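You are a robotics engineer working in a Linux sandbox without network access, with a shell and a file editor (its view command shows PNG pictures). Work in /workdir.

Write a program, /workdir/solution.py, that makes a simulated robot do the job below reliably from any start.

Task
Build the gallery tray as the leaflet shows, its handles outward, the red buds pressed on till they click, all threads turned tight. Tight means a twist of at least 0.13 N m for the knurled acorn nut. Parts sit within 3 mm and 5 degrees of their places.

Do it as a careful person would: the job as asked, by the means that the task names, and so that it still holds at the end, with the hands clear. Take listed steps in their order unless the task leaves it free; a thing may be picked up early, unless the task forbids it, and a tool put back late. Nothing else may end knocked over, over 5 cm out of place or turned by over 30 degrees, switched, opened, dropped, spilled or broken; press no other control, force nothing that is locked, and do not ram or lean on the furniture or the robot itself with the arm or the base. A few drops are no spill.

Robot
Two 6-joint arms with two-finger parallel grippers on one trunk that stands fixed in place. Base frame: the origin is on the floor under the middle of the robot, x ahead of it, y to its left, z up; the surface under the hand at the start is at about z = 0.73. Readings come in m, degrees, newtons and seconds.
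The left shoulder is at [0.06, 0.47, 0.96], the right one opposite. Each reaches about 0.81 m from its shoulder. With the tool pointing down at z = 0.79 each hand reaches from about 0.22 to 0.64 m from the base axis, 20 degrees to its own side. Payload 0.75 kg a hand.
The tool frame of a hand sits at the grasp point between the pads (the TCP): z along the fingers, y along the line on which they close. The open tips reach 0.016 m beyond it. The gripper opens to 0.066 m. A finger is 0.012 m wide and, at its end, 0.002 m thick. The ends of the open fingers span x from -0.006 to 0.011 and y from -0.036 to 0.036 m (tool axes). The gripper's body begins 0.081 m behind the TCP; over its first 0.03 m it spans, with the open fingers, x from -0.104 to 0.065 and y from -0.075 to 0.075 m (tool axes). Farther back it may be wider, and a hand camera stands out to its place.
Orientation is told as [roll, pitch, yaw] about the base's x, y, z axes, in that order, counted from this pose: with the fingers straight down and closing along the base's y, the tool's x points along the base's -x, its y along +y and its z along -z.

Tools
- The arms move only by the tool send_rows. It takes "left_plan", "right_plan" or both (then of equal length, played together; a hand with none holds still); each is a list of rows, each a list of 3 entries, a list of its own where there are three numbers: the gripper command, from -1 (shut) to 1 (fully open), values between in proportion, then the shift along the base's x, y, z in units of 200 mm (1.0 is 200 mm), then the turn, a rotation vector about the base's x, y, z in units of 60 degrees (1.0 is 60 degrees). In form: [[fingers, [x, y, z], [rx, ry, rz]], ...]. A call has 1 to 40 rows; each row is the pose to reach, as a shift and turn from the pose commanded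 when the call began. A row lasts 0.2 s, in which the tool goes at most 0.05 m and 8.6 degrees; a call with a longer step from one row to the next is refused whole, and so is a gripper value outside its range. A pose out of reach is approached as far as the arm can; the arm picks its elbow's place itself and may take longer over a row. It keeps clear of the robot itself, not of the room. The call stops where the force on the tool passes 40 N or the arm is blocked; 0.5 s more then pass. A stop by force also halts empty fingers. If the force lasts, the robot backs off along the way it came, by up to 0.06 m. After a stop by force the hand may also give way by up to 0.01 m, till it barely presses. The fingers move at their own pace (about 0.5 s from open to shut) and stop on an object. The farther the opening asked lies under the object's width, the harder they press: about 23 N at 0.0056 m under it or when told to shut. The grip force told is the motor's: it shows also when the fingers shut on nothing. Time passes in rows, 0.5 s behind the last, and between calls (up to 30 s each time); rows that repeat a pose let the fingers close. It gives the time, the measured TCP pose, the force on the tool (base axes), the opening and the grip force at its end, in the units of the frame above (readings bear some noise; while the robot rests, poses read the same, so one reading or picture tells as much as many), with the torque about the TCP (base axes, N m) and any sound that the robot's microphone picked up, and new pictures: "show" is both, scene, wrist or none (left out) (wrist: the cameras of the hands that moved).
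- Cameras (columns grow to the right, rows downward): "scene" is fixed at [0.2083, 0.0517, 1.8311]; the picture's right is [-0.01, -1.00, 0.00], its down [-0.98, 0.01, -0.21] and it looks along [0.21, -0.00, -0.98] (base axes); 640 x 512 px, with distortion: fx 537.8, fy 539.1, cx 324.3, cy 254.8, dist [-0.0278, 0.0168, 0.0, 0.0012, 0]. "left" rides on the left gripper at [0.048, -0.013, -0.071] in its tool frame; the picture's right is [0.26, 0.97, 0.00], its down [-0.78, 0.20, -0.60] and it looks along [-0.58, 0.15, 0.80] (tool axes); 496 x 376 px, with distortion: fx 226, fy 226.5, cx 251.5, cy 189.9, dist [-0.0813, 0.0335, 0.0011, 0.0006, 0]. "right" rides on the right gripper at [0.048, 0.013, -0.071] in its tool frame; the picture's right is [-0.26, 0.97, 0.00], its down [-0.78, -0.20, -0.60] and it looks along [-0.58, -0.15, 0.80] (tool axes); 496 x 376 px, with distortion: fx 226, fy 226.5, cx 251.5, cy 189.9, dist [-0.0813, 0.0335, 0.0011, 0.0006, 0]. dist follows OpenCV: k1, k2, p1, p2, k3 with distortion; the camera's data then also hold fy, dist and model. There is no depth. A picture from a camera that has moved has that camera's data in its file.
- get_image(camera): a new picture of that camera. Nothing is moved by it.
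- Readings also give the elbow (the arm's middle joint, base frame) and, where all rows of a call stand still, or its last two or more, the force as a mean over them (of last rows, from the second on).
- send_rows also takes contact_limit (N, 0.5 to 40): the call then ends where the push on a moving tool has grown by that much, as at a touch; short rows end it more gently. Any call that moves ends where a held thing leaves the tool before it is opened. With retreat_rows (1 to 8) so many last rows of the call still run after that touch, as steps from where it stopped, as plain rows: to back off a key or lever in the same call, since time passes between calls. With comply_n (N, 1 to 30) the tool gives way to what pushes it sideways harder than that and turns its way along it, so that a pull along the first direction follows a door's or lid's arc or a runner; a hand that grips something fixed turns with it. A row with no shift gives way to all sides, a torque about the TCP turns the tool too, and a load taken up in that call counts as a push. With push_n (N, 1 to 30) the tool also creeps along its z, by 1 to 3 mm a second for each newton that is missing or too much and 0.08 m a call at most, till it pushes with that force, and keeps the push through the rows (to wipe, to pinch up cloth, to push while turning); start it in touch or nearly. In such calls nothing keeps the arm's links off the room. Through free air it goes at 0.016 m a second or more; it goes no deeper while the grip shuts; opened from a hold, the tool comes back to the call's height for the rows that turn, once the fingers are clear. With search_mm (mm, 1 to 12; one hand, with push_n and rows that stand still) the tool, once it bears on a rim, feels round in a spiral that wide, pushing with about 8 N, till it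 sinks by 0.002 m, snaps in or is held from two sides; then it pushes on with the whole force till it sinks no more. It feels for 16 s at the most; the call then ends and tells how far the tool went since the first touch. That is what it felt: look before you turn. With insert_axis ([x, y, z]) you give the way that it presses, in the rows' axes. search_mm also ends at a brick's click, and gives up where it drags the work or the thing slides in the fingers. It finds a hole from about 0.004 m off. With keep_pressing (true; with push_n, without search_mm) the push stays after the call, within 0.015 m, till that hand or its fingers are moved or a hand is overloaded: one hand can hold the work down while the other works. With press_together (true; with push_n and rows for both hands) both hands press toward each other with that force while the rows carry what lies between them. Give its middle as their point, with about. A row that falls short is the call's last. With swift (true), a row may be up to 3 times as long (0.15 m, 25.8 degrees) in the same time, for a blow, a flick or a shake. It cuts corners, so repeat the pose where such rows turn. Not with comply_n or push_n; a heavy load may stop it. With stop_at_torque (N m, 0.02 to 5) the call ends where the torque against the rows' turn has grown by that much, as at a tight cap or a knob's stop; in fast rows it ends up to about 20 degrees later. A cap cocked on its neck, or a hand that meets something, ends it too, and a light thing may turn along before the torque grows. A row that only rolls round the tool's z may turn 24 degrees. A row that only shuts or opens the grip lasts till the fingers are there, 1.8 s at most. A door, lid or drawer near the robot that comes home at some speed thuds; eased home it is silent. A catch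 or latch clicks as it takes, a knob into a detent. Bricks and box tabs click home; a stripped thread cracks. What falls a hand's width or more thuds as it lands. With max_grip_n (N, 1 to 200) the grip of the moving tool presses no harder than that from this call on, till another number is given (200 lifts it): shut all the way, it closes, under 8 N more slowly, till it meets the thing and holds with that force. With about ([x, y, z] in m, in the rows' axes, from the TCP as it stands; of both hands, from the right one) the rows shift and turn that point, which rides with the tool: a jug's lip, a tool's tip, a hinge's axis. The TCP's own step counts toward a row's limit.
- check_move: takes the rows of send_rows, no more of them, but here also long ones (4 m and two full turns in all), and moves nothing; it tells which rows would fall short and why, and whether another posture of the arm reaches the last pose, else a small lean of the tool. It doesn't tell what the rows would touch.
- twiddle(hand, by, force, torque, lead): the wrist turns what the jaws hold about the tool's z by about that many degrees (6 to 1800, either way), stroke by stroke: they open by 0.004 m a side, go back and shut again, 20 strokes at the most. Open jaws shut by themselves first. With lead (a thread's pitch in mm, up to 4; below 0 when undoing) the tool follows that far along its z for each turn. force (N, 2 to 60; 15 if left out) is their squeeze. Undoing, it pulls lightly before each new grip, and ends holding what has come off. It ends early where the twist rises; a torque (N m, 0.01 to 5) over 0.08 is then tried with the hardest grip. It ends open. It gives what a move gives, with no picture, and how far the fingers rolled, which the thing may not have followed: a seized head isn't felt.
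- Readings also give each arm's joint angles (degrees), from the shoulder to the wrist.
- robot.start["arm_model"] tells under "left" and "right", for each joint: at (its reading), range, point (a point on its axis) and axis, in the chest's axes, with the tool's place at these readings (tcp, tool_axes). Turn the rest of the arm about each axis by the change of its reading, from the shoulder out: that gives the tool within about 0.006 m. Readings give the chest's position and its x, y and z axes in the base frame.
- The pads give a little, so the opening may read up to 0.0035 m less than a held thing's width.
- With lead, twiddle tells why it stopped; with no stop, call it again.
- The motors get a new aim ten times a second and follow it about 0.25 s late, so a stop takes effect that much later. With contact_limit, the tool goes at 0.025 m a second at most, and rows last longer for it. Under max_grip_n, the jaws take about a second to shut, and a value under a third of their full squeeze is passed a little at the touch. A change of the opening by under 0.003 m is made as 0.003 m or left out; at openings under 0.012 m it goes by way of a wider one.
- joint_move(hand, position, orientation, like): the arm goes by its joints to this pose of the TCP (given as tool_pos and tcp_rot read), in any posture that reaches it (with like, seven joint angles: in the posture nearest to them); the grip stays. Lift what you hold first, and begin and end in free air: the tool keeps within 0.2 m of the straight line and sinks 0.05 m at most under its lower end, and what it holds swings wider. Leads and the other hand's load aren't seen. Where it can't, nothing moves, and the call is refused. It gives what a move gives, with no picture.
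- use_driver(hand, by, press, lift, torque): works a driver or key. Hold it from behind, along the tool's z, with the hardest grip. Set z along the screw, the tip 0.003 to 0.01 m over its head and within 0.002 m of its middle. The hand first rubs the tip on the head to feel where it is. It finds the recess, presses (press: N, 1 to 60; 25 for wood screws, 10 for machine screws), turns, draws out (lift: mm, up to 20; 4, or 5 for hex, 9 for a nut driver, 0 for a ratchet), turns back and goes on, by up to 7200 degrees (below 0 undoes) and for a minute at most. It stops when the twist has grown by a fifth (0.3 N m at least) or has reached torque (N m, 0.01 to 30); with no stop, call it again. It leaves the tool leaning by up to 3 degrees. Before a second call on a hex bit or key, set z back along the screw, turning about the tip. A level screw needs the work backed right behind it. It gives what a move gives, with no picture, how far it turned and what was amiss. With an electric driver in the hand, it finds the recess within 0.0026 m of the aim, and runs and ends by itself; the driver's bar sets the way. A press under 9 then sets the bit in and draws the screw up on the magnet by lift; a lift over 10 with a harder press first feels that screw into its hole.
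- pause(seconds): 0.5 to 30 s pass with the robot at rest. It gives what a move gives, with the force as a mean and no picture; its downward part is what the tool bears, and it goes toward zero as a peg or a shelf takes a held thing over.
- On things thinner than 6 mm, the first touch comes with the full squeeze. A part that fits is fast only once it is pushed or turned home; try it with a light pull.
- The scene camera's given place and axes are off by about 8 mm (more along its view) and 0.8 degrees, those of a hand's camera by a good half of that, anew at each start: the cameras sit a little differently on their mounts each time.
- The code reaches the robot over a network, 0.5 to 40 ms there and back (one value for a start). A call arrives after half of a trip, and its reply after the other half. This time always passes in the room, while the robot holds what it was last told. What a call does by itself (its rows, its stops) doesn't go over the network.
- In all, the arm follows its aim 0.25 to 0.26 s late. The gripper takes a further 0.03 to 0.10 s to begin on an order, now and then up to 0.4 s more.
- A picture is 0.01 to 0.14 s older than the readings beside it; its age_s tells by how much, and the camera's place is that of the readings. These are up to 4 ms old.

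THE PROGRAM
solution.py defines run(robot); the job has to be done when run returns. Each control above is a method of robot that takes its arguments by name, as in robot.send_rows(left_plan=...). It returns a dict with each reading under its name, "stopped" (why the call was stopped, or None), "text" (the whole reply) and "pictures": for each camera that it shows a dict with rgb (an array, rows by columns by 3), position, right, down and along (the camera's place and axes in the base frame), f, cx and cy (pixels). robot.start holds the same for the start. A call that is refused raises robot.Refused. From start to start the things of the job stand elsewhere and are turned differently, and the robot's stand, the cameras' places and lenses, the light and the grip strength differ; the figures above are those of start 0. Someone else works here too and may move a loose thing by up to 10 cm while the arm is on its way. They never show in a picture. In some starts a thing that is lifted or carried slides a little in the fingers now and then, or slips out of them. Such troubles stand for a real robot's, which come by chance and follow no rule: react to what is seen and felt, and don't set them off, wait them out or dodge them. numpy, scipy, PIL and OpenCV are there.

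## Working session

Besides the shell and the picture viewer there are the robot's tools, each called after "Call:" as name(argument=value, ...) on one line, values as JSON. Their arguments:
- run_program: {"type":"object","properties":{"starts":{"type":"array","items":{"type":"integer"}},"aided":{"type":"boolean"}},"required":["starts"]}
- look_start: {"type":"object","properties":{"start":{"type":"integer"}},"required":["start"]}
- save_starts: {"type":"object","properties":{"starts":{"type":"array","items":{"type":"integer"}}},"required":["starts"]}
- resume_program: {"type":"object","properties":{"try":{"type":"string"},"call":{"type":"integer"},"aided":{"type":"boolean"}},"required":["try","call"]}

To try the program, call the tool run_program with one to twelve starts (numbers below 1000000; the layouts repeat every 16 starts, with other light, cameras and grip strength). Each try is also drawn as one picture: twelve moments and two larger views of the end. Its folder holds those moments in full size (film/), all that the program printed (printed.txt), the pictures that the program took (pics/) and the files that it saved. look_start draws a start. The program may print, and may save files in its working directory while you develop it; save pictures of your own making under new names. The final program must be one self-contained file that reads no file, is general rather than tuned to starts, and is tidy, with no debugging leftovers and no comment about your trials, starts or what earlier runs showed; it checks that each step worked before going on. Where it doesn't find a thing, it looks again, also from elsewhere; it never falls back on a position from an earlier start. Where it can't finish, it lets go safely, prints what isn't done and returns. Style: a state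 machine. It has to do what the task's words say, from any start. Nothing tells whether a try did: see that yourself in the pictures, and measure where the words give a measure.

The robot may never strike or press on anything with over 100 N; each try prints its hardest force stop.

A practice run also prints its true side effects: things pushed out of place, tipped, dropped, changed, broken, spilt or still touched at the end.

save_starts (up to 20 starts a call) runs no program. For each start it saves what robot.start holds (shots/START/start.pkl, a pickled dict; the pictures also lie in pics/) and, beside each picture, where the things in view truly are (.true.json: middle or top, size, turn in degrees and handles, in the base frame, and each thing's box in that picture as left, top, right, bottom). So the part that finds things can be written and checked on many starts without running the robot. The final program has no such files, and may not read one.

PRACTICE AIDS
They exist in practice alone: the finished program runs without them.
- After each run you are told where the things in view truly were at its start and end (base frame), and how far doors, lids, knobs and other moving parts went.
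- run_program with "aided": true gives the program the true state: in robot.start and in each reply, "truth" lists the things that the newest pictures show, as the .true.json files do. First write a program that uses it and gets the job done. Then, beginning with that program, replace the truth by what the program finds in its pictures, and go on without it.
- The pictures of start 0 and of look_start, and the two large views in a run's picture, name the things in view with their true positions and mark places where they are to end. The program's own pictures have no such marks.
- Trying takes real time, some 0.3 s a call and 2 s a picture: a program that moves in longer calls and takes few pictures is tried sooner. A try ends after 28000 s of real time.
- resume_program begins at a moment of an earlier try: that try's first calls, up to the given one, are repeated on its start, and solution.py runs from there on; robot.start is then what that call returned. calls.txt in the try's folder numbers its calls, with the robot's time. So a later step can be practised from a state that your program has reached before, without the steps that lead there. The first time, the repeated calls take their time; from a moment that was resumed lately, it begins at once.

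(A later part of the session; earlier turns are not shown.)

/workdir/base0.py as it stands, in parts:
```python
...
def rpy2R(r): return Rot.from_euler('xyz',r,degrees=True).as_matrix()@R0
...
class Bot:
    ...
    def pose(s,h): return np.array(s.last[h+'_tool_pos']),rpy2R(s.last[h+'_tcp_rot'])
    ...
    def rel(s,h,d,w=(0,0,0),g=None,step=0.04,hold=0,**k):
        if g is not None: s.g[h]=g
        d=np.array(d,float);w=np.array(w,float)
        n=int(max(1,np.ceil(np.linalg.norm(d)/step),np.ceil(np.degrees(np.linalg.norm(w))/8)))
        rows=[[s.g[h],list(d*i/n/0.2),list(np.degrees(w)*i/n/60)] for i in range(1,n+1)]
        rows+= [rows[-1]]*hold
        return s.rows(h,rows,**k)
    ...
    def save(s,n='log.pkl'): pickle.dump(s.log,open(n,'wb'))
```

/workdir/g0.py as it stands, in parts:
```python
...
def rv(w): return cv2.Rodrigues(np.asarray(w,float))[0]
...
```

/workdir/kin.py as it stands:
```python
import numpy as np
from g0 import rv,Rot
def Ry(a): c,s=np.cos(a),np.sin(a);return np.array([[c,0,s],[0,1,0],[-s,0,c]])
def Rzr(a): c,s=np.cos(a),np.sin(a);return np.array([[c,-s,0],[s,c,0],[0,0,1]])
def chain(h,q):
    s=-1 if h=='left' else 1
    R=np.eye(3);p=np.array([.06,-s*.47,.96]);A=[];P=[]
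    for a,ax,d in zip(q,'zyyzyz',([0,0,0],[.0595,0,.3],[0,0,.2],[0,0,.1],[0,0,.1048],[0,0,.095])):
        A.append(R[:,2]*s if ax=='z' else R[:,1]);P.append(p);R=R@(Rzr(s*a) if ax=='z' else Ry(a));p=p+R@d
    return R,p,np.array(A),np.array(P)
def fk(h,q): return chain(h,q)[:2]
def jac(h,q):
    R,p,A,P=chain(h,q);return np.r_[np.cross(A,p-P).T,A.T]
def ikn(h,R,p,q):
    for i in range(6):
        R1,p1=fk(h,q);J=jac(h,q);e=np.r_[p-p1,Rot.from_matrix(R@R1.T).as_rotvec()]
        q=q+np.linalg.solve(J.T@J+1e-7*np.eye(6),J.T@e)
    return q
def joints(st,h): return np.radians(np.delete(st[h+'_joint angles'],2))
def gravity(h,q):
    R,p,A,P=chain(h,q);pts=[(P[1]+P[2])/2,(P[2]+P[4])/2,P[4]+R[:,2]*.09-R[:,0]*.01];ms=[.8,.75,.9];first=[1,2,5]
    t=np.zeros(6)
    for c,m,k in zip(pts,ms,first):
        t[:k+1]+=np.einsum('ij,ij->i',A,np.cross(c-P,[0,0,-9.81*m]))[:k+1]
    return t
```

```bash
cd /workdir && cat > t8.py <<'E'
from efit import *
import kin,sys
A=pickle.load(open('v/arm.pkl','rb'))
np.set_printoptions(linewidth=220,suppress=True,precision=2)
def S(v): return np.array([[0,-v[2],v[1]],[v[2],0,-v[0]],[-v[1],v[0],0]])
from scipy.optimize import least_squares
sets=[]
for (run,h),(he,D) in A.items():
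    D=[d for d in D if d['inl'][0]>.6 and d['inl'][1]>80]
    if len(D)<15: continue
    for d in D:
        d['tau']=kin.gravity(h,d['q']);C=np.linalg.inv(d['H']+np.diag([1e4]*3+[1e2]*3))*1.0+np.diag([.0003**2]*3+[.001**2]*3);d['W']=np.linalg.cholesky(np.linalg.inv(C)).T
    sets.append((run,h,he,D))
def fit(sg,show=False):
    allr=[];X=[];cost=0
    for run,h,he,D in sets:
        def pred(x,d):
            x=x*sg;q=d['q']+x[:6]+x[6:12]*d['tau']+x[27:33]*(d['q']-[.8,.5,1.1,0,1.5,.8])
            R,p=kin.fk(h,q);R=rv(x[21:24])@R;sh=np.array([.06,.47 if h=='left' else -.47,.96]);p=sh+rv(x[24:27])@(p-sh);R=rv(x[24:27])@R
            return R@rv(x[15:18])@he[0],p+R@(rv(x[15:18])@he[1]+x[12:15])+x[18:21]
        def err(x,d):
            R,c=pred(x,d);return np.r_[d['c']-c,cv2.Rodrigues(d['R']@R.T)[0][:,0]]
        k=np.flatnonzero(sg);
        def full(y): x=np.zeros(len(sg));x[k]=y;return x
        def f(y): return np.r_[np.concatenate([d['W']@err(full(y),d) for d in D]),y]
        s=least_squares(f,np.zeros(len(k)),loss='soft_l1',max_nfev=8);x=full(s.x);cost+=s.cost
        E=np.array([err(x,d) for d in D]);allr.append(E);X.append(x*sg)
        if show: print(run[9:],h[0],(x*sg*U)[k].round(1))
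    E=np.concatenate(allr);print('cost',round(cost),'n',len(E),np.median(abs(E),0)*np.r_[[1e3]*3,[57.3]*3]);print(' std',(np.array(X).std(0)*U)[k])
U=np.r_[[57.3]*12,[1e3]*3,[57.3]*3,[1e3]*3,[57.3]*12]
def sig(off=0,k=0,tp=.001,tr=.003,bp=0,br=0,sr=0,sc=0): return np.r_[[off]*6,0,k,k,k*5,k*5,0,[tp]*3,[tr]*3,[bp]*3,[br]*3,[sr]*3,[sc]*6]
for nm,kw in dict(off=dict(off=.04),offbase=dict(off=.04,bp=.02),offtool=dict(off=.04,tp=.02),tool=dict(tp=.01,tr=.06,bp=.01),base=dict(br=.06,bp=.01),offk=dict(off=.04,k=.01),offsc=dict(off=.04,sc=.03)).items():
    print(nm);fit(sig(**kw))
E
time python t8.py
```

```text
off
cost 5993 n 630 [0.9  0.92 0.97 0.16 0.2  0.09]
 std [0.91 0.47 0.73 2.21 1.47 2.4  0.68 0.33 0.37 0.09 0.13 0.01]
offbase
cost 5635 n 630 [0.83 0.81 0.87 0.17 0.19 0.08]
 std [0.73 0.31 0.42 2.19 1.34 2.27 0.3  0.14 0.37 0.07 0.13 0.01 4.16 2.13 1.92]
offtool
cost 6084 n 630 [0.98 1.01 0.87 0.17 0.19 0.09]
 std [0.85 0.42 0.54 2.21 1.34 2.39 1.28 1.09 1.46 0.05 0.09 0.01]
tool
cost 19088 n 630 [1.74 1.93 1.48 0.59 0.59 0.38]
 std [2.29 1.66 2.77 1.47 1.58 2.91 2.54 4.35 2.91]
base
cost 14017 n 630 [1.04 1.26 1.08 0.33 0.33 0.36]
 std [0.75 0.66 1.4  0.13 0.2  0.46 1.18 3.42 1.74 1.59 1.75 2.68]
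offk
cost 7876 n 630 [1.11 1.13 0.97 0.2  0.27 0.1 ]
 std [0.84 0.55 0.56 2.02 1.29 2.21 0.03 0.08 0.26 0.26 0.34 0.19 0.25 0.06 0.05 0.01]
offsc
cost 5690 n 630 [0.82 0.93 0.86 0.18 0.19 0.1 ]
 std [0.92 0.48 0.67 2.22 1.38 2.36 0.44 0.25 0.34 0.06 0.09 0.01 0.22 0.38 0.24 0.18 0.21 0.15]
real	0m45.176s
user	0m44.936s
sys	0m0.056s
```

```bash
cd /workdir
cat > t9.py <<'E'
import pickle,numpy as np,kin,glob,cv2
from g0 import *
np.set_printoptions(linewidth=220,suppress=True,precision=2)
out={}
for run in ['005_start%d'%i for i in (20,21,22,23,24,25)]:
  log=pickle.load(open(f'runs/{run}/log.pkl','rb'));st=pickle.load(open(f'shots/{int(run[-2:])-16}/start.pkl','rb'))
  for h in('left','right'):
    D=[];cmd=None
    for e in log:
        if e[0]!='rows' or e[1]!=h: continue
        r=e[4];pm=np.array(r[h+'_tool_pos']);Rm=rpy2R(r[h+'_tcp_rot']);qm=kin.ikn(h,Rm,pm,kin.joints(r,h))
        if cmd is None:
            cmd=(pm,Rm);qc=qm;first=True;continue
        row=e[2][-1];p=cmd[0]+np.array(row[1])*.2;R=rv(np.radians(np.array(row[2])*60))@cmd[1];q=kin.ikn(h,R,p,qm)
        if r['stopped'] or 'reach' in r['text']: break
        D.append(np.r_[qm-q,q-qc,kin.gravity(h,qm),pm-p]);cmd=(p,R);qc=q
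    D=np.array(D);print(run,h,len(D))
    if run.endswith('20') and h=='left':
        for d in D[:30]: print(np.degrees(d[:6]),np.degrees(d[6:12]).round(0),d[13:17].round(1),(d[18:]*1e3).round(1))
E
python t9.py; sed -n 1,8p runs/005_start20/calls.txt; python - <<'E'
import pickle
log=pickle.load(open('/workdir/runs/005_start20/log.pkl','rb'))
print([e for e in log if e[0]=='rows'][3][4]['text'])
E
```

```text
005_start20 left 20
[ 0.08  0.81 -0.63  0.26  0.28  0.32] [-11. -30.  49.  -1. -19. -13.] [ 6.6  3.6 -0.  -0. ] [ 0.3 -2.5 -2.7]
[ 0.04  0.06 -0.51  0.65  0.56  0.05] [-18. -18.  23.  -2.  -5. -18.] [ 4.7  3.6 -0.  -0. ] [-0.6 -2.5  2.4]
[-0.17 -0.47 -0.5   1.4   1.09 -0.53] [-26.  -7.   9.  -4.  -1. -25.] [ 3.8  3.5 -0.  -0. ] [-1.5 -3.9  5. ]
[ 0.17 -1.61  3.   -0.03 -1.79 -0.48] [ 60.  61. -75.  -4.  16.  64.] [ 9.1  3.6  0.1 -0.1] [-2.7  2.3  0.2]
[ 0.28 -1.19  1.54 -0.4  -1.05 -0.16] [-0.  4.  3.  1. -9.  1.] [ 9.2  3.6  0.1 -0.1] [-1.3 -0.3  3.9]
[-0.17  0.29 -0.45  1.2   1.76 -0.22] [  -5.   -2.    7.    6.   -4. -102.] [ 9.1  3.5 -0.1 -0.1] [-4.6  2.5  0.5]
[-0.16  2.7  -1.87  1.29  2.34 -0.43] [ 0. -5. -6. -0. 11.  1.] [ 9.1  3.6 -0.1 -0.1] [ -4.9   2.3 -14.8]
[ 0.24  1.15  0.2   0.5  -0.36 -0.51] [ -9. -15.  12.   2. -13.  75.] [ 8.4  3.9 -0.   0.1] [ -2.9  -2.6 -11.7]
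[ 0.11  1.24 -0.21  0.43 -0.01  0.17] [-1. -2.  5.  3. -4. -2.] [ 8.2  3.9 -0.1  0.2] [ -1.5  -2.  -10.2]
[-0.34 -0.02 -0.67  1.68  1.32 -0.89] [-15.   2.   9.  -2. -19. -65.] [ 8.2  3.9 -0.1  0.3] [-1.7 -1.1  3.6]
[-0.61  0.09 -0.83  1.97  1.62 -2.03] [ 1.  1.  0. -3. -1.  2.] [ 8.3  3.8 -0.1  0.3] [-0.9  0.6  3. ]
[-0.59  0.04 -0.93  2.1   1.72 -1.78] [ 0.  0.  0. -0. -1.  1.] [ 8.3  3.8 -0.1  0.3] [-0.9  0.   4. ]
[ 0.09 -0.15 -0.26  0.93  0.32 -1.1 ] [ -7. -22.  36. -16.  14.  59.] [ 5.6  3.   0.2 -0.1] [-1.1 -3.2  1.6]
[ 0.11 -1.77  0.52  0.98  0.15 -1.41] [ -1.   8.   4.  -1. -13.   3.] [ 5.7  2.6  0.1 -0.1] [-1.5 -2.9  8.4]
[-0.1  -0.53  0.2   1.96  0.49 -1.53] [ -4.  -1.   5.  -6.  -7. -23.] [ 5.5  2.4  0.1 -0.1] [-4.3 -2.4  1.7]
[-0.06 -0.49 -0.2   0.84  2.52 -0.21] [-10.  -1.  -4.  32.   9. -99.] [ 5.6  2.5 -0.2 -0.2] [-6.  -1.8  5.9]
[-1.03 -0.48 -0.61  4.31  2.76 -5.24] [ 12.  -8.  20. -12. -35.  42.] [ 4.6  2.3 -0.   0.2] [-3.1  0.5  3.3]
[-0.99 -0.14 -0.03  2.82  2.21 -3.44] [  0. -13.  -4.  -0.  17.   0.] [ 4.   3.1 -0.1  0.2] [-6.9  1.8 -0.3]
[-0.6  -0.02 -0.62  1.47  1.09 -1.24] [ 21.  33. -65. -12.  52.  38.] [ 7.8  3.7  0.1 -0. ] [-1.3  1.2  2.7]
[-0.63  0.88 -1.33  1.41  1.23 -1.25] [ 0. -1.  2.  1. -1.  0.] [ 7.7  3.7  0.1 -0. ] [ 0.7 -0.3 -1.1]
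005_start20 right 4
005_start21 left 9
005_start21 right 6
005_start22 left 30
005_start22 right 4
005_start23 left 17
005_start23 right 13
005_start24 left 3
005_start24 right 4
005_start25 left 5
005_start25 right 4
1 2.7 s send_rows
2 2.8 s get_image
3 4.7 s send_rows
4 4.7 s get_image
5 6.3 s send_rows
6 6.3 s get_image
7 7.9 s send_rows
8 7.9 s get_image
t: 7.9
left_tool_pos: [0.3291, 0.3, 0.9751]
left_tcp_rot: [-0.7, 7.9, -0.2]
left_force: [4.6, -3.3, 0.7]
left_wrist_torque: [0.04, 0.02, 0.08]
left_opening: 0.066
left_finger_force: 0.1
left_joint angles: [29.5, -1.0, 0.0, 108.1, 4.6, 79.6, 28.2]
left_elbow: [0.1069, 0.443, 1.2612]
right_tool_pos: [0.2501, -0.4984, 1.0071]
right_tcp_rot: [1.2, -0.3, -0.1]
right_force: [3.0, 0.6, 0.8]
right_wrist_torque: [-0.03, 0.03, -0.04]
right_opening: 0.066
right_finger_force: 0.1
right_joint angles: [-9.7, -31.4, 0.0, 129.1, 1.2, 82.2, -9.8]
right_elbow: [-0.0441, -0.452, 1.2472]
left joints allow a turn about the tool's z of: [200.0, -140.0]
chest position: [-0.0003, 0.0002, 0.9599]
chest axes: [[1.0, 0.0, 0.0], [0.0, 1.0, 0.0], [0.0, 0.0, 1.0]]
```

```bash
cd /workdir && cat > solution.py <<'E'
import sys; sys.path.insert(0,'/workdir')
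from base0 import *
import kin
def run(robot):
    b=Bot(robot);h='left'
    b.log.append(('start',{a:v for a,v in robot.start.items() if a not in('pictures',)}))
    b.rel(h,[0,0,0],hold=2)
    p,R=b.pose(h)
    b.rel(h,np.array([.48,.27,.90])-p,Rot.from_matrix(rpy2R([0,0,-25])@R.T).as_rotvec(),hold=2)
    b.rel(h,[0,0,0],hold=4)
    for ax in np.eye(3):
        for d in [2]*8+[-2]*16+[2]*8:
            b.rel(h,ax*d*1e-3)
    for ax in np.eye(3):
        for d in [1]*4+[-1]*8+[1]*4:
            b.rel(h,[0,0,0],ax*np.radians(d))
    b.last=robot.pause(seconds=5);b.log.append(('pause',h,None,None,b.last))
    b.save()
E
```

```text
(no output)
```

Call:
run_program(starts=[0])

```text
start 0: the program ran to its end; ended at 113 s after 148 calls; force stops 0; side effects: none; picture: runs/006_start0/film.png
truly, at the start (base frame, m): cast foot frame middle [0.54, 0.045, 0.779], turned -90.0 degrees; chased oblong plate middle [0.54, 0.338, 0.747], turned -90.0 degrees; baluster middle [0.403, 0.175, 0.755], turned -90.0 degrees; baluster middle [0.349, 0.185, 0.755], turned 39.0 degrees; baluster middle [0.427, 0.282, 0.755], turned -90.0 degrees; baluster middle [0.285, 0.18, 0.738], turned 89.0 degrees; baluster middle [0.335, 0.08, 0.755], turned -31.0 degrees; baluster middle [0.349, 0.455, 0.755], turned 113.0 degrees; gallery rail middle [0.54, -0.252, 0.751], turned -90.0 degrees; scroll handle middle [0.372, -0.306, 0.756], turned -90.0 degrees; scroll handle middle [0.372, 0.396, 0.756], turned 90.0 degrees; rosette middle [0.391, -0.095, 0.744], turned -135.0 degrees; rosette middle [0.329, 0.135, 0.744], turned -148.0 degrees; knurled acorn nut middle [0.314, -0.144, 0.749], turned 62.0 degrees; knurled acorn nut middle [0.377, -0.252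, 0.749], turned -16.0 degrees; knurled acorn nut middle [0.288, -0.021, 0.739], turned -105.0 degrees
truly, at the end (base frame, m): cast foot frame middle [0.54, 0.045, 0.779], turned -90.0 degrees; chased oblong plate middle [0.54, 0.338, 0.747], turned -90.0 degrees; baluster middle [0.403, 0.175, 0.755], turned -90.0 degrees; baluster middle [0.349, 0.185, 0.755], turned 39.0 degrees; baluster middle [0.427, 0.282, 0.755], turned -90.0 degrees; baluster middle [0.285, 0.18, 0.738], turned 89.0 degrees; baluster middle [0.335, 0.08, 0.755], turned -31.0 degrees; baluster middle [0.349, 0.455, 0.755], turned 113.0 degrees; gallery rail middle [0.54, -0.252, 0.751], turned -90.0 degrees; scroll handle middle [0.372, -0.306, 0.756], turned -90.0 degrees; scroll handle middle [0.372, 0.396, 0.756], turned 90.0 degrees; rosette middle [0.391, -0.095, 0.744], turned -135.0 degrees; rosette middle [0.329, 0.135, 0.744], turned -148.0 degrees; knurled acorn nut middle [0.314, -0.144, 0.749], turned 62.0 degrees; knurled acorn nut middle [0.377, -0.252, 0.749], turned -16.0 degrees; knurled acorn nut middle [0.288, -0.021, 0.739], turned -105.0 degrees
```

```bash
cd /workdir && cat > t9.py <<'E'
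import pickle,numpy as np,kin,sys
from g0 import *
np.set_printoptions(linewidth=220,suppress=True,precision=2)
log=pickle.load(open(f'runs/{sys.argv[1]}/log.pkl','rb'));h='left'
r=log[0][1];cmd=(np.array(r[h+'_tool_pos']),rpy2R(r[h+'_tcp_rot']))
for i,e in enumerate(log[1:]):
    r=e[4];pm=np.array(r[h+'_tool_pos']);Rm=rpy2R(r[h+'_tcp_rot']);qm=kin.ikn(h,Rm,pm,kin.joints(r,h))
    if e[0]=='rows':
        row=e[2][-1];cmd=(cmd[0]+np.array(row[1])*.2,rv(np.radians(np.array(row[2])*60))@cmd[1])
    q=kin.ikn(h,cmd[1],cmd[0],qm)
    if i<3 or i%2==0 or i>145: print(i,r['t'],((cmd[0]-[.48,.27,.9])*1e3).round(0),((pm-[.48,.27,.9])*1e3).round(1),np.degrees(qm-q),np.degrees(qm)[[1,2,4]],r[h+'_force'])
E
python t9.py 006_start0 | cut -c1-170
```

```text
0 1.1 [-148. -150.   99.] [-147.5 -150.4   98.6] [ 0.03  0.02 -0.   -0.08 -0.07 -0.06] [18.14 77.25 85.96] [0.8, -2.5, 0.1]
1 3.2 [-0.  0.  0.] [-7.5 -3.2  0.1] [ 0.38 -0.49  0.83  0.97  0.35  0.15] [25.28 85.41 70.09] [-5.2, 1.9, -0.6]
2 4.8 [-0.  0.  0.] [-7.3 -3.4  0.2] [ 0.35 -0.45  0.74  1.08  0.4   0.08] [25.32 85.33 70.14] [-5.0, 2.8, -0.7]
4 6.2 [4. 0. 0.] [-2.9 -3.1  0.9] [ 0.29 -0.53  0.72  1.07  0.4  -0.16] [25.91 84.2  70.58] [-5.7, 2.6, -0.9]
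6 7.6 [8. 0. 0.] [ 0.9 -1.8  0.8] [ 0.15 -0.6   0.86  1.06  0.43 -0.29] [26.52 83.23 71.06] [-5.7, 2.5, -0.2]
8 9.0 [12.  0.  0.] [ 5.3 -2.4  0.7] [ 0.2  -0.55  0.8   1.05  0.34 -0.24] [27.25 82.03 71.43] [-6.6, 2.8, -1.1]
10 10.4 [16.  0.  0.] [ 9.8 -1.9  1.2] [ 0.11 -0.54  0.69  1.05  0.45 -0.31] [27.94 80.76 72.01] [-6.7, 2.5, 0.2]
12 11.9 [12.  0.  0.] [ 9.8 -1.4 -0.7] [-0.14  0.17 -0.11  1.05  0.45 -0.57] [27.96 81.11 71.54] [3.3, -3.0, 0.9]
14 13.3 [8. 0. 0.] [ 6.3  0.4 -5.8] [-0.37  0.85 -0.21  1.05  0.47 -0.8 ] [27.96 82.16 71.09] [7.6, -3.1, -0.7]
16 14.7 [4. 0. 0.] [ 2.1  2.5 -5.5] [-0.59  0.7  -0.    1.05  0.52 -1.04] [27.13 83.48 70.69] [8.5, -3.0, -0.4]
18 16.1 [-0.  0.  0.] [-1.4  3.5 -5.3] [-0.73  0.62  0.08  1.05  0.4  -1.19] [26.4  84.67 70.14] [7.7, -3.1, 0.0]
20 17.6 [-4.  0.  0.] [-5.2  3.4 -6.1] [-0.74  0.72  0.09  1.06  0.29 -1.21] [25.83 85.77 69.6 ] [7.7, -3.4, -0.8]
22 19.0 [-8.  0.  0.] [-8.8  3.2 -5.3] [-0.74  0.74 -0.1   1.07  0.45 -1.22] [25.2  86.65 69.35] [7.7, -2.9, -0.3]
24 20.4 [-12.   0.   0.] [-12.7   3.1  -4.1] [-0.75  0.68 -0.23  1.07  0.65 -1.23] [24.49 87.57 69.13] [7.7, -2.8, -0.9]
26 21.8 [-16.   0.   0.] [-16.4   2.8  -4.5] [-0.73  0.78 -0.3   1.08  0.61 -1.23] [23.95 88.55 68.7 ] [7.3, -2.8, -1.6]
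28 23.3 [-12.   0.   0.] [-16.8   2.9  -4.3] [-0.5   0.11  0.74  1.08  0.34 -0.99] [23.93 88.54 68.82] [-1.7, 0.8, -2.4]
30 24.7 [-8.  0.  0.] [-13.    0.9   1.2] [-0.26 -0.54  0.67  1.07  0.46 -0.73] [23.92 87.41 69.36] [-6.5, 3.1, -1.2]
32 26.1 [-4.  0.  0.] [-10.1  -0.6   0.3] [-0.03 -0.54  0.86  1.07  0.27 -0.5 ] [24.57 86.53 69.59] [-6.7, 3.3, -0.6]
34 27.5 [-0.  0.  0.] [-6.3 -1.1 -0.7] [ 0.04 -0.47  0.95  1.07  0.11 -0.43] [25.3  85.54 69.85] [-6.5, 1.6, -0.6]
36 28.9 [-0.  4.  0.] [-3.8  2.  -0.1] [ 0.   -0.03  0.1   1.06  0.53 -0.46] [25.43 85.2  70.07] [-1.8, 0.3, 0.4]
38 30.4 [-0.  8.  0.] [-1.4  6.1 -0.3] [-0.13  0.25 -0.32  1.06  0.48 -0.59] [25.4  85.29 69.82] [3.3, -2.1, 1.1]
40 31.8 [-0. 12.  0.] [-0.8  9.1 -1.1] [-0.05  0.54 -0.64  1.06  0.61 -0.51] [25.4  85.46 69.76] [4.5, -2.5, 1.1]
42 33.2 [-0. 16.  0.] [-2.6 13.  -4.4] [ 0.02  0.8  -0.38  1.15  0.61 -0.48] [25.37 86.2  69.56] [7.1, -3.5, -1.7]
44 34.6 [-0. 12.  0.] [-2.7 13.2 -4.4] [-0.45  0.54  0.05  1.14  0.54 -0.95] [25.4  86.15 69.68] [1.1, -1.0, -1.5]
46 36.1 [-0.  8.  0.] [-3.7 12.4 -3.9] [-0.77  0.16  0.57  1.14  0.49 -1.26] [25.32 86.18 69.83] [-1.5, 1.1, -1.7]
48 37.5 [-0.  4.  0.] [-4.3  8.6 -3. ] [-0.71 -0.15  0.9   1.05  0.27 -1.17] [25.31 86.01 69.8 ] [-3.4, 2.5, -0.4]
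50 38.9 [-0.  0.  0.] [-3.3  3.7  0.3] [-0.66 -0.42  0.65  1.06  0.37 -1.12] [25.36 85.24 70.11] [-4.5, 1.8, -1.1]
52 40.4 [-0. -4.  0.] [-3.8  0.6  0.3] [-0.73 -0.58  0.92  1.06  0.25 -1.19] [25.51 84.99 70.2 ] [-5.8, 3.0, -0.8]
54 41.9 [-0. -8.  0.] [-2.9 -3.8 -0.3] [-0.73 -0.37  0.7   1.06  0.26 -1.18] [26.05 84.22 70.42] [-6.9, 3.4, -0.4]
56 43.3 [ -0. -12.   0.] [-3.6 -7.4  0.2] [-0.73 -0.56  0.92  1.07  0.22 -1.18] [26.19 83.89 70.61] [-6.2, 5.1, -1.4]
58 44.7 [ -0. -16.   0.] [ -2.3 -10.8  -0.6] [-0.86 -0.35  0.74  1.07  0.19 -1.31] [26.73 83.14 70.8 ] [-6.6, 4.4, -0.8]
60 46.1 [ -0. -12.   0.] [ -2.2 -11.6  -0.4] [-0.34 -0.01  0.12  1.07  0.36 -0.79] [26.74 83.1  70.74] [0.6, -0.2, 0.9]
62 47.6 [-0. -8.  0.] [ -1.9 -11.   -0.3] [ 0.01  0.32 -0.44  1.07  0.6  -0.44] [26.73 83.09 70.76] [4.3, -2.6, 0.1]
64 49.0 [-0. -4.  0.] [-2.  -6.4 -3.3] [-0.05  0.65 -0.37  1.07  0.51 -0.51] [26.74 83.69 70.46] [4.5, -2.6, 0.2]
66 50.4 [-0.  0.  0.] [-1.7 -3.1 -5. ] [ 0.01  0.94 -0.5   1.07  0.46 -0.45] [26.71 84.09 70.2 ] [6.7, -3.4, 0.2]
68 51.8 [-0.  0.  4.] [-3.3 -1.8 -4. ] [-0.05  1.09 -0.14  1.07  0.44 -0.5 ] [26.59 84.08 70.82] [3.1, -2.2, -2.2]
70 53.2 [-0.  0.  8.] [-4.7 -1.1 -0.9] [-0.05  0.98  0.23  1.07  0.38 -0.49] [26.22 84.07 71.4 ] [1.8, -1.1, -2.6]
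72 54.7 [-0.  0. 12.] [-6.  -0.6  0.6] [-0.04  1.07  0.6   1.06  0.23 -0.47] [26.06 84.04 71.89] [-0.5, 0.0, -2.5]
74 56.1 [-0.  0. 16.] [-5.6 -0.6  4.2] [-0.06  1.21  0.45  1.06  0.34 -0.47] [25.95 83.49 72.65] [-0.2, -0.4, -3.3]
76 57.5 [-0.  0. 12.] [-2.8 -1.5  5.7] [-0.11  0.95 -0.25  1.06  0.6  -0.53] [25.94 83.2  72.26] [4.5, -2.3, -1.7]
78 58.9 [-0.  0.  8.] [-1.7 -1.9  4.6] [-0.12  0.66 -0.36  1.06  0.5  -0.55] [25.9  83.47 71.52] [5.4, -3.4, 0.2]
80 60.4 [-0.  0.  4.] [-1.1 -1.8  3.4] [-0.16  0.37 -0.47  1.06  0.59 -0.6 ] [25.88 83.75 70.97] [3.4, -2.4, 1.0]
82 61.9 [-0.  0.  0.] [-1.  -1.7  1.2] [-0.18  0.07 -0.33  1.06  0.46 -0.63] [25.84 84.26 70.2 ] [2.4, -1.8, 1.6]
84 63.3 [-0.  0. -4.] [-1.3 -1.1 -1.5] [-0.23 -0.19 -0.18  1.07  0.46 -0.7 ] [25.86 84.77 69.56] [2.0, -2.6, 1.4]
86 64.7 [-0.  0. -8.] [-0.9 -1.1 -2.8] [-0.25 -0.44 -0.31  1.07  0.64 -0.73] [25.89 84.99 69.12] [1.3, -0.4, 1.4]
88 66.2 [ -0.   0. -12.] [-0.5 -1.3 -5.3] [-0.25 -0.54 -0.45  1.07  0.79 -0.63] [26.08 85.18 68.63] [2.3, -0.7, 1.2]
90 67.6 [ -0.   0. -16.] [-1.  -1.  -9.2] [-0.25 -0.66 -0.27  1.08  0.73 -0.65] [26.26 85.69 67.95] [1.4, -2.2, 2.0]
92 69.0 [ -0.   0. -12.] [-1.9 -0.6 -9.5] [-0.25 -0.33  0.06  1.08  0.36 -0.75] [26.29 85.7  68.21] [0.4, 0.0, 0.4]
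94 70.4 [-0.  0. -8.] [-4.   0.5 -9.4] [-0.26 -0.1   0.48  1.07  0.32 -0.75] [26.24 85.77 68.79] [0.6, -0.2, -0.7]
96 71.8 [-0.  0. -4.] [-5.3  1.3 -9.6] [-0.29  0.25  0.78  1.07  0.18 -0.76] [26.29 85.73 69.28] [-2.3, 0.5, -1.5]
98 73.3 [-0.  0.  0.] [-5.3  1.2 -7. ] [-0.27  0.53  0.59  1.07  0.38 -0.74] [26.31 85.18 70.12] [-3.6, 0.9, -1.7]
100 74.7 [-0.  0.  0.] [-3.2  3.7 -2.5] [-0.75 -0.07  0.63  1.28  0.24 -1.18] [26.28 84.31 71.22] [-4.0, 1.8, -1.7]
102 76.1 [-0.  0.  0.] [-3.7  3.5  1. ] [-0.78 -0.62  0.81  1.49  0.22 -1.21] [26.32 83.56 72.49] [-5.1, 3.6, 0.1]
104 77.5 [-0.  0.  0.] [-2.8 -2.5  0.7] [-0.04  0.02 -0.17  1.19  0.57 -0.35] [26.36 83.5  71.55] [-0.4, -0.4, 1.1]
106 79.0 [-0.  0.  0.] [-2.1 -1.2 -2.6] [-0.09  0.55 -0.36  0.85  0.7  -0.37] [26.33 84.23 70.44] [5.1, -3.6, -0.1]
108 80.4 [-0.  0.  0.] [-2.9 -1.9 -5.9] [ 0.08  0.81 -0.09  0.72  0.34 -0.38] [26.05 85.4  68.89] [6.8, -3.6, -0.6]
110 81.8 [-0.  0.  0.] [-2.1 -2.1 -5.7] [-0.1   0.92 -0.29  1.13  0.43 -0.75] [25.67 86.09 67.83] [7.8, -3.9, -2.1]
112 83.2 [-0.  0.  0.] [-4.1  4.  -5.6] [-0.82  0.4   0.54  1.46  0.56 -1.23] [25.65 86.03 69.11] [-3.1, 1.4, -2.3]
114 84.7 [-0.  0.  0.] [-3.4  4.1 -3.2] [-0.92 -0.16  0.95  1.59 -0.08 -1.27] [25.62 85.54 69.66] [-3.3, 2.1, -2.5]
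116 86.2 [-0.  0.  0.] [-3.4  3.5 -0.1] [-0.53 -0.6   1.05  0.78 -0.16 -0.55] [26.35 83.72 72.14] [-5.7, 2.6, 0.4]
118 87.7 [-0.  0.  0.] [-4.4  0.8  0. ] [-0.15 -0.44  0.8   0.73  0.12 -0.28] [27.72 81.51 75.  ] [-7.5, 2.8, 0.1]
120 89.1 [-0.  0.  0.] [-0.5  0.6 -3.1] [-0.51  0.86 -0.73  1.17  0.99 -1.02] [27.8  81.93 73.29] [6.7, -3.2, -0.8]
122 90.5 [-0.  0.  0.] [-0.9  2.4 -5. ] [-0.68  0.83 -0.33  1.16  0.7  -1.07] [26.61 84.26 70.44] [7.9, -4.1, -0.9]
124 92.0 [-0.  0.  0.] [-0.4  1.9 -5.2] [-0.72  0.83 -0.3   1.37  0.46 -1.14] [25.47 86.18 67.65] [7.2, -2.8, -0.7]
126 93.4 [-0.  0.  0.] [-0.4  1.1 -5. ] [-0.66  0.93 -0.53  1.48  0.68 -1.14] [24.47 87.82 65.32] [7.0, -2.1, -1.4]
128 94.8 [-0.  0.  0.] [-4.7  1.7 -2.4] [-0.29 -0.24  0.88  0.92  0.05 -0.34] [24.4  87.37 67.23] [-5.1, 3.1, -1.6]
130 96.2 [-0.  0.  0.] [-4.9 -0.2  0.8] [-0.05 -0.6   0.86  0.85  0.04 -0.54] [25.17 85.45 69.78] [-7.7, 2.4, -0.7]
132 97.7 [-0.  0.  0.] [-4.8 -0.4  1.3] [-0.17 -0.43  0.48  1.18  0.53 -1.37] [25.34 85.07 70.26] [-5.4, 2.5, 0.0]
134 99.1 [-0.  0.  0.] [-3.2 -0.1  1.4] [-0.25 -0.41  0.42  1.08  0.22 -1.11] [25.36 85.01 69.96] [-4.1, 1.1, 0.3]
136 100.5 [-0.  0.  0.] [-4.3  0.   1.1] [-0.2  -0.38  0.43  1.09  0.5  -0.17] [25.39 85.02 70.24] [-5.9, 2.9, -1.4]
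138 101.9 [-0.  0.  0.] [-3.3  0.1  1. ] [-0.21 -0.32  0.35  0.96  0.36 -0.14] [25.45 84.94 70.1 ] [-3.7, 1.5, 0.4]
140 103.6 [-0.  0.  0.] [-4.4  0.1  0.7] [-0.23 -0.26  0.32  1.14  0.68 -0.61] [25.51 84.91 70.41] [-7.2, 2.1, -0.8]
142 105.0 [-0.  0.  0.] [-4.3 -1.2  0.7] [-0.22 -0.24  0.28  1.45  0.54 -0.5 ] [25.54 84.87 70.28] [-5.4, 1.6, 0.9]
144 106.4 [-0.  0.  0.] [-3.1 -0.7  0.5] [-0.21 -0.22  0.29  1.16  0.27 -1.01] [25.55 84.88 70.01] [-1.4, 0.5, 0.5]
146 107.8 [-0.  0.  0.] [-2.8 -0.4  0.5] [-0.22 -0.15  0.18  1.06  0.38 -1.28] [25.62 84.76 70.12] [-0.4, 0.9, 0.7]
147 113.3 [-0.  0.  0.] [-3.2 -0.1  0.7] [-0.24 -0.13  0.1   1.06  0.64 -1.19] [25.65 84.69 70.38] [-4.1, 2.6, -0.2]
```

```bash
cd /workdir && cat > t9.py <<'E'
import pickle,numpy as np,kin,sys
from g0 import *
import cv2
log=pickle.load(open(f'runs/{sys.argv[1]}/log.pkl','rb'));h='left'
r=log[0][1];cmd=(np.array(r[h+'_tool_pos']),rpy2R(r[h+'_tcp_rot']));D=[]
for i,e in enumerate(log[1:]):
    r=e[4];pm=np.array(r[h+'_tool_pos']);Rm=rpy2R(r[h+'_tcp_rot']);qm=kin.ikn(h,Rm,pm,kin.joints(r,h))
    if e[0]=='rows':
        row=e[2][-1];cmd=(cmd[0]+np.array(row[1])*.2,rv(np.radians(np.array(row[2])*60))@cmd[1])
    D.append(np.degrees(np.r_[kin.ikn(h,cmd[1],cmd[0],qm),kin.joints(r,h),qm]))
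D=np.array(D)[2:]
im=np.full((6*170,1500,3),255,'u1')
for j in range(6):
    c,m,m2=D[:,j],D[:,6+j],D[:,12+j];lo,hi=min(c.min(),m.min()),max(c.max(),m.max());Y=lambda v:int(j*170+160-(v-lo)/(hi-lo)*150)
    for k in range(len(D)):
        cv2.circle(im,(10+k*10,Y(c[k])),2,(255,0,0),-1);cv2.circle(im,(10+k*10,Y(m[k])),2,(0,0,255),-1)
    cv2.putText(im,'q%d range %.1f'%(j+1,hi-lo),(1200,j*170+20),0,.5,(0,0,0))
cv2.imwrite('v/a.png',im)
np.set_printoptions(linewidth=250,suppress=True,precision=1)
for j in range(6): print(j+1,'cmd',np.diff(D[:34,j]).round(1));print('  mea',np.diff(D[:34,6+j]))
print(abs(D[:,6:12]-D[:,12:]).max(0)*100)
E
python t9.py 006_start0
```

```text
1 cmd [-0.1 -0.1 -0.1 -0.1 -0.1 -0.1 -0.1 -0.1  0.1  0.1  0.1  0.1  0.1  0.1  0.1  0.1  0.1  0.1  0.1  0.1  0.1  0.1  0.1  0.1 -0.1 -0.1 -0.1 -0.1 -0.1 -0.1 -0.1 -0.1 -0.2]
  mea [ 0.  -0.3 -0.1 -0.2 -0.1 -0.1 -0.2 -0.1  0.   0.   0.   0.   0.   0.   0.   0.   0.1  0.1  0.1  0.1  0.1  0.2  0.1  0.1  0.   0.   0.   0.   0.   0.   0.  -0.1 -0.2]
2 cmd [ 0.3  0.3  0.3  0.3  0.3  0.3  0.3  0.3 -0.3 -0.3 -0.3 -0.3 -0.3 -0.3 -0.3 -0.3 -0.3 -0.3 -0.3 -0.3 -0.3 -0.3 -0.3 -0.3  0.3  0.3  0.3  0.3  0.3  0.3  0.3  0.3 -0.2]
  mea [ 0.3  0.3  0.4  0.2  0.4  0.4  0.1  0.6  0.   0.   0.  -0.1 -0.4 -0.4 -0.2 -0.5 -0.2 -0.3 -0.3 -0.4 -0.2 -0.5 -0.2 -0.3 -0.1  0.   0.   0.1  0.2  0.4  0.3  0.4  0.1]
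3 cmd [-0.5 -0.6 -0.6 -0.6 -0.6 -0.6 -0.6 -0.6  0.6  0.6  0.6  0.6  0.6  0.6  0.6  0.5  0.5  0.5  0.5  0.5  0.5  0.5  0.5  0.5 -0.5 -0.5 -0.5 -0.5 -0.5 -0.5 -0.5 -0.5  0.3]
  mea [-0.6 -0.6 -0.7 -0.2 -0.8 -0.5 -0.4 -0.9  0.   0.4  0.5  0.6  0.7  0.6  0.4  0.8  0.3  0.7  0.4  0.6  0.3  0.6  0.3  0.6  0.1 -0.1 -0.6 -0.6 -0.2 -0.5 -0.5 -0.5 -0.4]
4 cmd [-0. -0. -0. -0. -0. -0. -0. -0.  0.  0.  0.  0.  0.  0.  0.  0.  0.  0.  0.  0.  0.  0.  0.  0. -0. -0. -0. -0. -0. -0. -0. -0. -0.]
  mea [0.  0.  0.  0.  0.  0.  0.  0.1 0.  0.  0.  0.  0.  0.  0.  0.  0.  0.  0.  0.  0.  0.  0.  0.  0.  0.  0.  0.  0.  0.  0.  0.  0. ]
5 cmd [ 0.2  0.2  0.2  0.2  0.2  0.2  0.2  0.2 -0.2 -0.2 -0.2 -0.2 -0.2 -0.2 -0.2 -0.2 -0.2 -0.2 -0.2 -0.2 -0.2 -0.2 -0.2 -0.2  0.2  0.2  0.2  0.2  0.2  0.2  0.2  0.2 -0.1]
  mea [ 0.2  0.3  0.3  0.1  0.4  0.1  0.3  0.3 -0.2 -0.3 -0.2 -0.3 -0.1 -0.3 -0.2 -0.3 -0.1 -0.4 -0.1 -0.2 -0.1 -0.1 -0.2 -0.2  0.   0.1  0.3  0.3  0.   0.1  0.1  0.2  0.2]
6 cmd [-0.1 -0.1 -0.1 -0.1 -0.1 -0.1 -0.1 -0.1  0.1  0.1  0.1  0.1  0.1  0.1  0.1  0.1  0.1  0.1  0.1  0.1  0.1  0.1  0.1  0.1 -0.1 -0.1 -0.1 -0.1 -0.1 -0.1 -0.1 -0.1 -0.2]
  mea [-0.2 -0.3 -0.1 -0.2 -0.1 -0.1 -0.2 -0.1  0.   0.   0.   0.   0.   0.   0.   0.   0.1  0.1  0.1  0.1  0.1  0.2  0.1  0.1  0.   0.   0.   0.   0.   0.   0.  -0.1 -0.3]
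[ 7.5 11.5 11.9  7.8 16.8 14.5]
```

```bash
cd /workdir && cat > t9.py <<'E'
import pickle,numpy as np,kin,sys
from g0 import *
import cv2
np.set_printoptions(linewidth=250,suppress=True,precision=3)
log=pickle.load(open(f'runs/{sys.argv[1]}/log.pkl','rb'));h='left'
r=log[0][1];cmd=(np.array(r[h+'_tool_pos']),rpy2R(r[h+'_tcp_rot']));D=[]
for i,e in enumerate(log[1:]):
    r=e[4];pm=np.array(r[h+'_tool_pos']);Rm=rpy2R(r[h+'_tcp_rot']);qm=kin.ikn(h,Rm,pm,kin.joints(r,h))
    if e[0]=='rows':
        row=e[2][-1];cmd=(cmd[0]+np.array(row[1])*.2,rv(np.radians(np.array(row[2])*60))@cmd[1])
    tau=kin.jac(h,qm).T@np.r_[r[h+'_force'],r[h+'_wrist_torque']]
    D.append(np.r_[np.degrees(qm-kin.ikn(h,cmd[1],cmd[0],qm)),tau])
D=np.array(D)[2:]
for j in range(6):
    k=np.polyfit(D[:,j],D[:,6+j],1);print(j+1,'Nm/deg',k[0].round(3),'zero at',(-k[1]/k[0]).round(2),'res deg',(np.std(D[:,6+j]-np.polyval(k,D[:,j]))/abs(k[0])).round(3),'tau range',np.percentile(D[:,6+j],[3,97]),'deg',np.percentile(D[:,j],[3,97]))
print(log[-1][4]['text']);print(log[3][4]['text'][:900])
E
python t9.py 006_start0
```

```text
1 Nm/deg 0.408 zero at -0.42 res deg 0.589 tau range [-0.425  0.6  ] deg [-0.81  0.19]
2 Nm/deg -0.103 zero at 2.35 res deg 6.192 tau range [-0.841  1.193] deg [-0.61   1.071]
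3 Nm/deg 3.227 zero at 0.15 res deg 0.237 tau range [-2.45   2.473] deg [-0.574  0.95 ]
4 Nm/deg -0.189 zero at 1.15 res deg 0.715 tau range [-0.256  0.264] deg [0.853 1.481]
5 Nm/deg -2.98 zero at 0.45 res deg 0.315 tau range [-1.671  1.474] deg [0.071 0.789]
6 Nm/deg 0.15 zero at -0.8 res deg 0.218 tau range [-0.1    0.092] deg [-1.346 -0.192]
t: 113.3
left_tool_pos: [0.4768, 0.2699, 0.9007]
left_tcp_rot: [-1.0, 0.7, -25.5]
left_force: [-4.1, 2.6, -0.2]
left_mean force: [-2.84, 1.36, 0.07]
left_wrist_torque: [-0.03, -0.03, -0.06]
left_opening: 0.0659
left_finger_force: 0.0
left_joint angles: [25.2, 25.6, 0.0, 84.7, 1.1, 70.4, -0.7]
left_elbow: [0.2261, 0.392, 1.205]
right_tool_pos: [0.37, -0.1913, 1.0053]
right_tcp_rot: [-0.7, 0.9, 0.4]
right_force: [-0.6, 0.3, 0.5]
right_mean force: [-0.01, 0.0, 0.07]
right_wrist_torque: [0.0, 0.01, -0.01]
right_opening: 0.0659
right_finger_force: 0.0
right_joint angles: [41.9, 12.5, 0.0, 84.2, 0.1, 84.5, 41.5]
right_elbow: [0.152, -0.388, 1.2401]
chest position: [-0.0001, -0.0, 0.9601]
chest axes: [[1.0, 0.0, 0.0], [0.0, 1.0, 0.0], [0.0, 0.0, 1.0]]
t: 4.8
left_tool_pos: [0.4727, 0.2666, 0.9002]
left_tcp_rot: [-1.0, 0.8, -24.8]
left_force: [-5.0, 2.8, -0.7]
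left_mean force: [-4.87, 2.21, -0.19]
left_wrist_torque: [0.05, 0.05, 0.04]
left_opening: 0.0659
left_finger_force: 0.1
left_joint angles: [25.8, 25.3, 0.0, 85.4, 1.0, 70.1, 0.6]
left_elbow: [0.224, 0.3911, 1.206]
right_tool_pos: [0.3705, -0.1911, 1.005]
right_tcp_rot: [-0.7, 0.9, 0.3]
right_force: [0.9, 1.1, 0.9]
right_mean force: [1.45, 1.26, 0.81]
right_wrist_torque: [-0.08, -0.01, -0.02]
right_opening: 0.0659
right_finger_force: 0.1
right_joint angles: [41.9, 12.6, 0.0, 84.2, 0.0, 84.4, 41.5]
right_elbow: [0.152, -0.388, 1.2401]
left joints allow a turn about the tool's z of: [170.0, -170.0]
chest position: [-0.0001, -0.0, 0.9601]
chest axes: [[1.0, 0.0, 0.0], [0.0, 1.0, 0.0], [0.0, 0.0, 1.0]]
```

```bash
cd /workdir
cat > arm.py <<'E'
import numpy as np, cv2
from scipy.spatial.transform import Rotation
MM=1e-3;DEG=np.pi/180
DOWN=np.diag([-1.,1,-1])
def rv(w): return cv2.Rodrigues(np.asarray(w,float))[0]
def logr(R): return Rotation.from_matrix(R).as_rotvec()
def Ry(a): c,s=np.cos(a),np.sin(a);return np.array([[c,0,s],[0,1,0],[-s,0,c]])
def Rz(a): c,s=np.cos(a),np.sin(a);return np.array([[c,-s,0],[s,c,0],[0,0,1]])
LINKS=np.array([[0,0,0],[.0595,0,.3],[0,0,.2],[0,0,.1],[0,0,.1048],[0,0,.095]])
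QLO=np.array([-170,-95,32,-120,12,-168])*DEG;QHI=np.array([170,67,165,120,120,168])*DEG
class Kin:
    def __init__(s,h): s.h=h;s.s=-1 if h=='left' else 1;s.sh=np.array([.06,-s.s*.47,.96])
    def chain(s,q):
        R=np.eye(3);p=s.sh;A=[];P=[]
        for a,ax,d in zip(q,'zyyzyz',LINKS):
            A.append(R[:,2]*s.s if ax=='z' else R[:,1]);P.append(p);R=R@(Rz(s.s*a) if ax=='z' else Ry(a));p=p+R@d
        return R,p,np.array(A),np.array(P)
    def fk(s,q): return s.chain(q)[:2]
    def ik(s,R,p,near=None):
        w=p-.1998*R[:,2]-s.sh;az=np.arctan2(w[1],w[0]);r=np.hypot(w[0],w[1]);D=np.hypot(r,w[2]);a=np.hypot(.0595,.3);b=.3
        ph=np.arctan2(r,w[2]);t1=ph-np.arccos(np.clip((a*a+D*D-b*b)/(2*a*D),-1,1));t2=ph+np.arccos(np.clip((b*b+D*D-a*a)/(2*b*D),-1,1))
        W=(Rz(az)@Ry(t2)).T@R;q2=t1-np.arctan2(.0595,.3)
        q=np.array([s.s*az,q2,t2-q2,s.s*np.arctan2(W[1,2],W[0,2]),np.arccos(np.clip(W[2,2],-1,1)),s.s*np.arctan2(W[2,1],-W[2,0])])
        if near is not None: q[5]+=2*np.pi*np.round((near[5]-q[5])/2/np.pi)
        return q
    def margin(s,q): return min((q-QLO).min(),(QHI-q).min())
class Arm(Kin):
    def __init__(s,bot,h):
        super().__init__(h);s.bot=bot;s.grip=1.;s.read();s.cmd=(s.R,s.p);s.mid=np.zeros(6);s.play=np.array([.4,.62,.58,.33,.23,.48])*DEG;s.last=np.zeros(6)
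    def read(s):
        r=s.bot.last;h=s.h;s.p=np.array(r[h+'_tool_pos']);s.R=Rotation.from_euler('xyz',r[h+'_tcp_rot'],degrees=True).as_matrix()@DOWN
        s.q=s.ik(s.R,s.p,np.delete(r[h+'_joint angles'],2)*DEG);s.opening=r[h+'_opening'];s.force=np.array(r[h+'_force'])
    def send(s,poses,grips=None,**k):
        R0,p0=s.cmd
        rows=[[float(s.grip if grips is None else grips[i]),((p-p0)/.2).tolist(),(logr(R@R0.T)/(60*DEG)).tolist()] for i,(R,p) in enumerate(poses)]
        r=s.bot.call('send_rows',**{s.h+'_plan':rows},**k);s.read()
        s.cmd=(s.R,s.p) if r['stopped'] else poses[-1]
        if r['stopped']: s.mid[:]=0;s.last[:]=0
        return r
    def follow(s,Q,**k):
        """Q: wanted joint path, first entry = now"""
        q0=s.q.copy();qc=s.ik(*s.cmd,s.q);C=[];side=np.clip((qc+s.mid-s.q)/s.play,-1,1);last=s.last.copy()
        for i,(a,b) in enumerate(zip(Q[:-1],Q[1:])):
            ahead=Q[min(i+3,len(Q)-1)]-a;d=np.where(abs(ahead)>.012*DEG,np.sign(ahead),side)
            side=side+np.clip(d-side,-1,1);C.append(b-s.mid+side*s.play)
        poses=[s.fk(c) for c in C]
        for i in range(0,len(poses),20):
            r=s.send(poses[i:i+20],**k)
            if r['stopped']: return r
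        e=s.q-C[-1];d=np.sign(side);tail=Q[-1]-Q[max(0,len(Q)-5)];moved=((s.q-q0)*d>.09*DEG)|((tail*d>.5*DEG))
        small=abs(s.q-q0).max()<4*DEG
        err=e+d*s.play-s.mid
        rev=moved&(last==-d)&small&(abs(side)>.99)
        s.play=np.where(rev,np.clip(s.play-.35*d*err,.1*DEG,1.5*DEG),s.play)
        stuck=~moved&((Q[-1]-s.q)*d>.06*DEG)
        s.mid=np.where((moved|stuck)&(abs(side)>.99),e+d*s.play,np.clip(s.mid,e-s.play,e+s.play))
        s.last=np.where(moved,d,np.where(stuck,0,last))
        return r
    def line(s,R,p,speed=.04,**k):
        q1=s.ik(R,p);assert s.margin(q1)>-6*DEG,np.degrees(q1)
        L=np.linalg.norm(p-s.p);n=max(L/speed,abs(q1-s.q)[[0,3,4,5]].sum()/(6*DEG)*.04/max(speed,.02) if L>.01 or abs(q1-s.q).max()>5*DEG else 0)
        n0=int(np.ceil(n))+5;v=np.minimum(np.minimum(np.arange(1,n0+1)/2.5,(np.arange(n0,0,-1)/5)**1.5),1);f=np.cumsum(v)/v.sum()
        Q=[s.q]
        for t in f:
            qi=s.q+(q1-s.q)*t;Q.append(s.ik(s.fk(qi)[0],s.p+(p-s.p)*t,qi))
        return s.follow(np.array(Q),**k)
    def settle(s,R,p,tol=.4*MM,tries=4):
        for i in range(tries):
            if np.linalg.norm(p-s.p)<tol and np.linalg.norm(logr(R@s.R.T))<tol/.08: break
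            s.line(R,p)
class Bot:
    def __init__(s,robot):
        s.r=robot;s.last=robot.start;s.log=[('start',None,None,None,{a:b for a,b in s.last.items() if a!='pictures'})];s.arms={h:Arm(s,h) for h in('left','right')}
    def call(s,name,**k):
        s.last=getattr(s.r,name)(**k);s.log.append((name,None,None,k,{a:b for a,b in s.last.items() if a!='pictures'}))
        if s.last.get('stopped'): print('stop:',s.last['stopped'])
        return s.last
    def pic(s,c,tag=''):
        r=s.r.get_image(camera=c);s.log.append(('pic',c,tag,r,{a:b for a,b in s.last.items() if a!='pictures'}));return r
    def save(s):
        import pickle;pickle.dump(s.log,open('log.pkl','wb'))
E
cat > solution.py <<'E'
import sys,time; sys.path.insert(0,'/workdir')
from arm import *
np.set_printoptions(linewidth=250,suppress=True,precision=2)
def run(robot):
    b=Bot(robot);a=b.arms['left'];rng=np.random.default_rng(1);t0=time.time()
    for P in ([.48,.27,.9],[.56,.2,.88],[.35,.3,.86]):
        R=Rz(rng.uniform(-1,1))@DOWN;P=np.array(P)
        for k in range(6):
            p=P+rng.normal(0,.002,3)*(k>0);out=[]
            for i in range(3):
                a.line(R,p);out+=[((a.p-p)*1e3).round(1),(logr(a.R@R.T)/DEG).round(1)]
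            print(*out,a.play/DEG)
        for k in range(4):
            a.line(R,p-[0,0,.004*(k+1)],speed=.002);print(' down',((a.p-p)*1e3).round(1),(logr(a.R@R.T)/DEG).round(1))
    print(time.time()-t0,b.last['t'])
    b.save()
E
```

```text
(no output)
```

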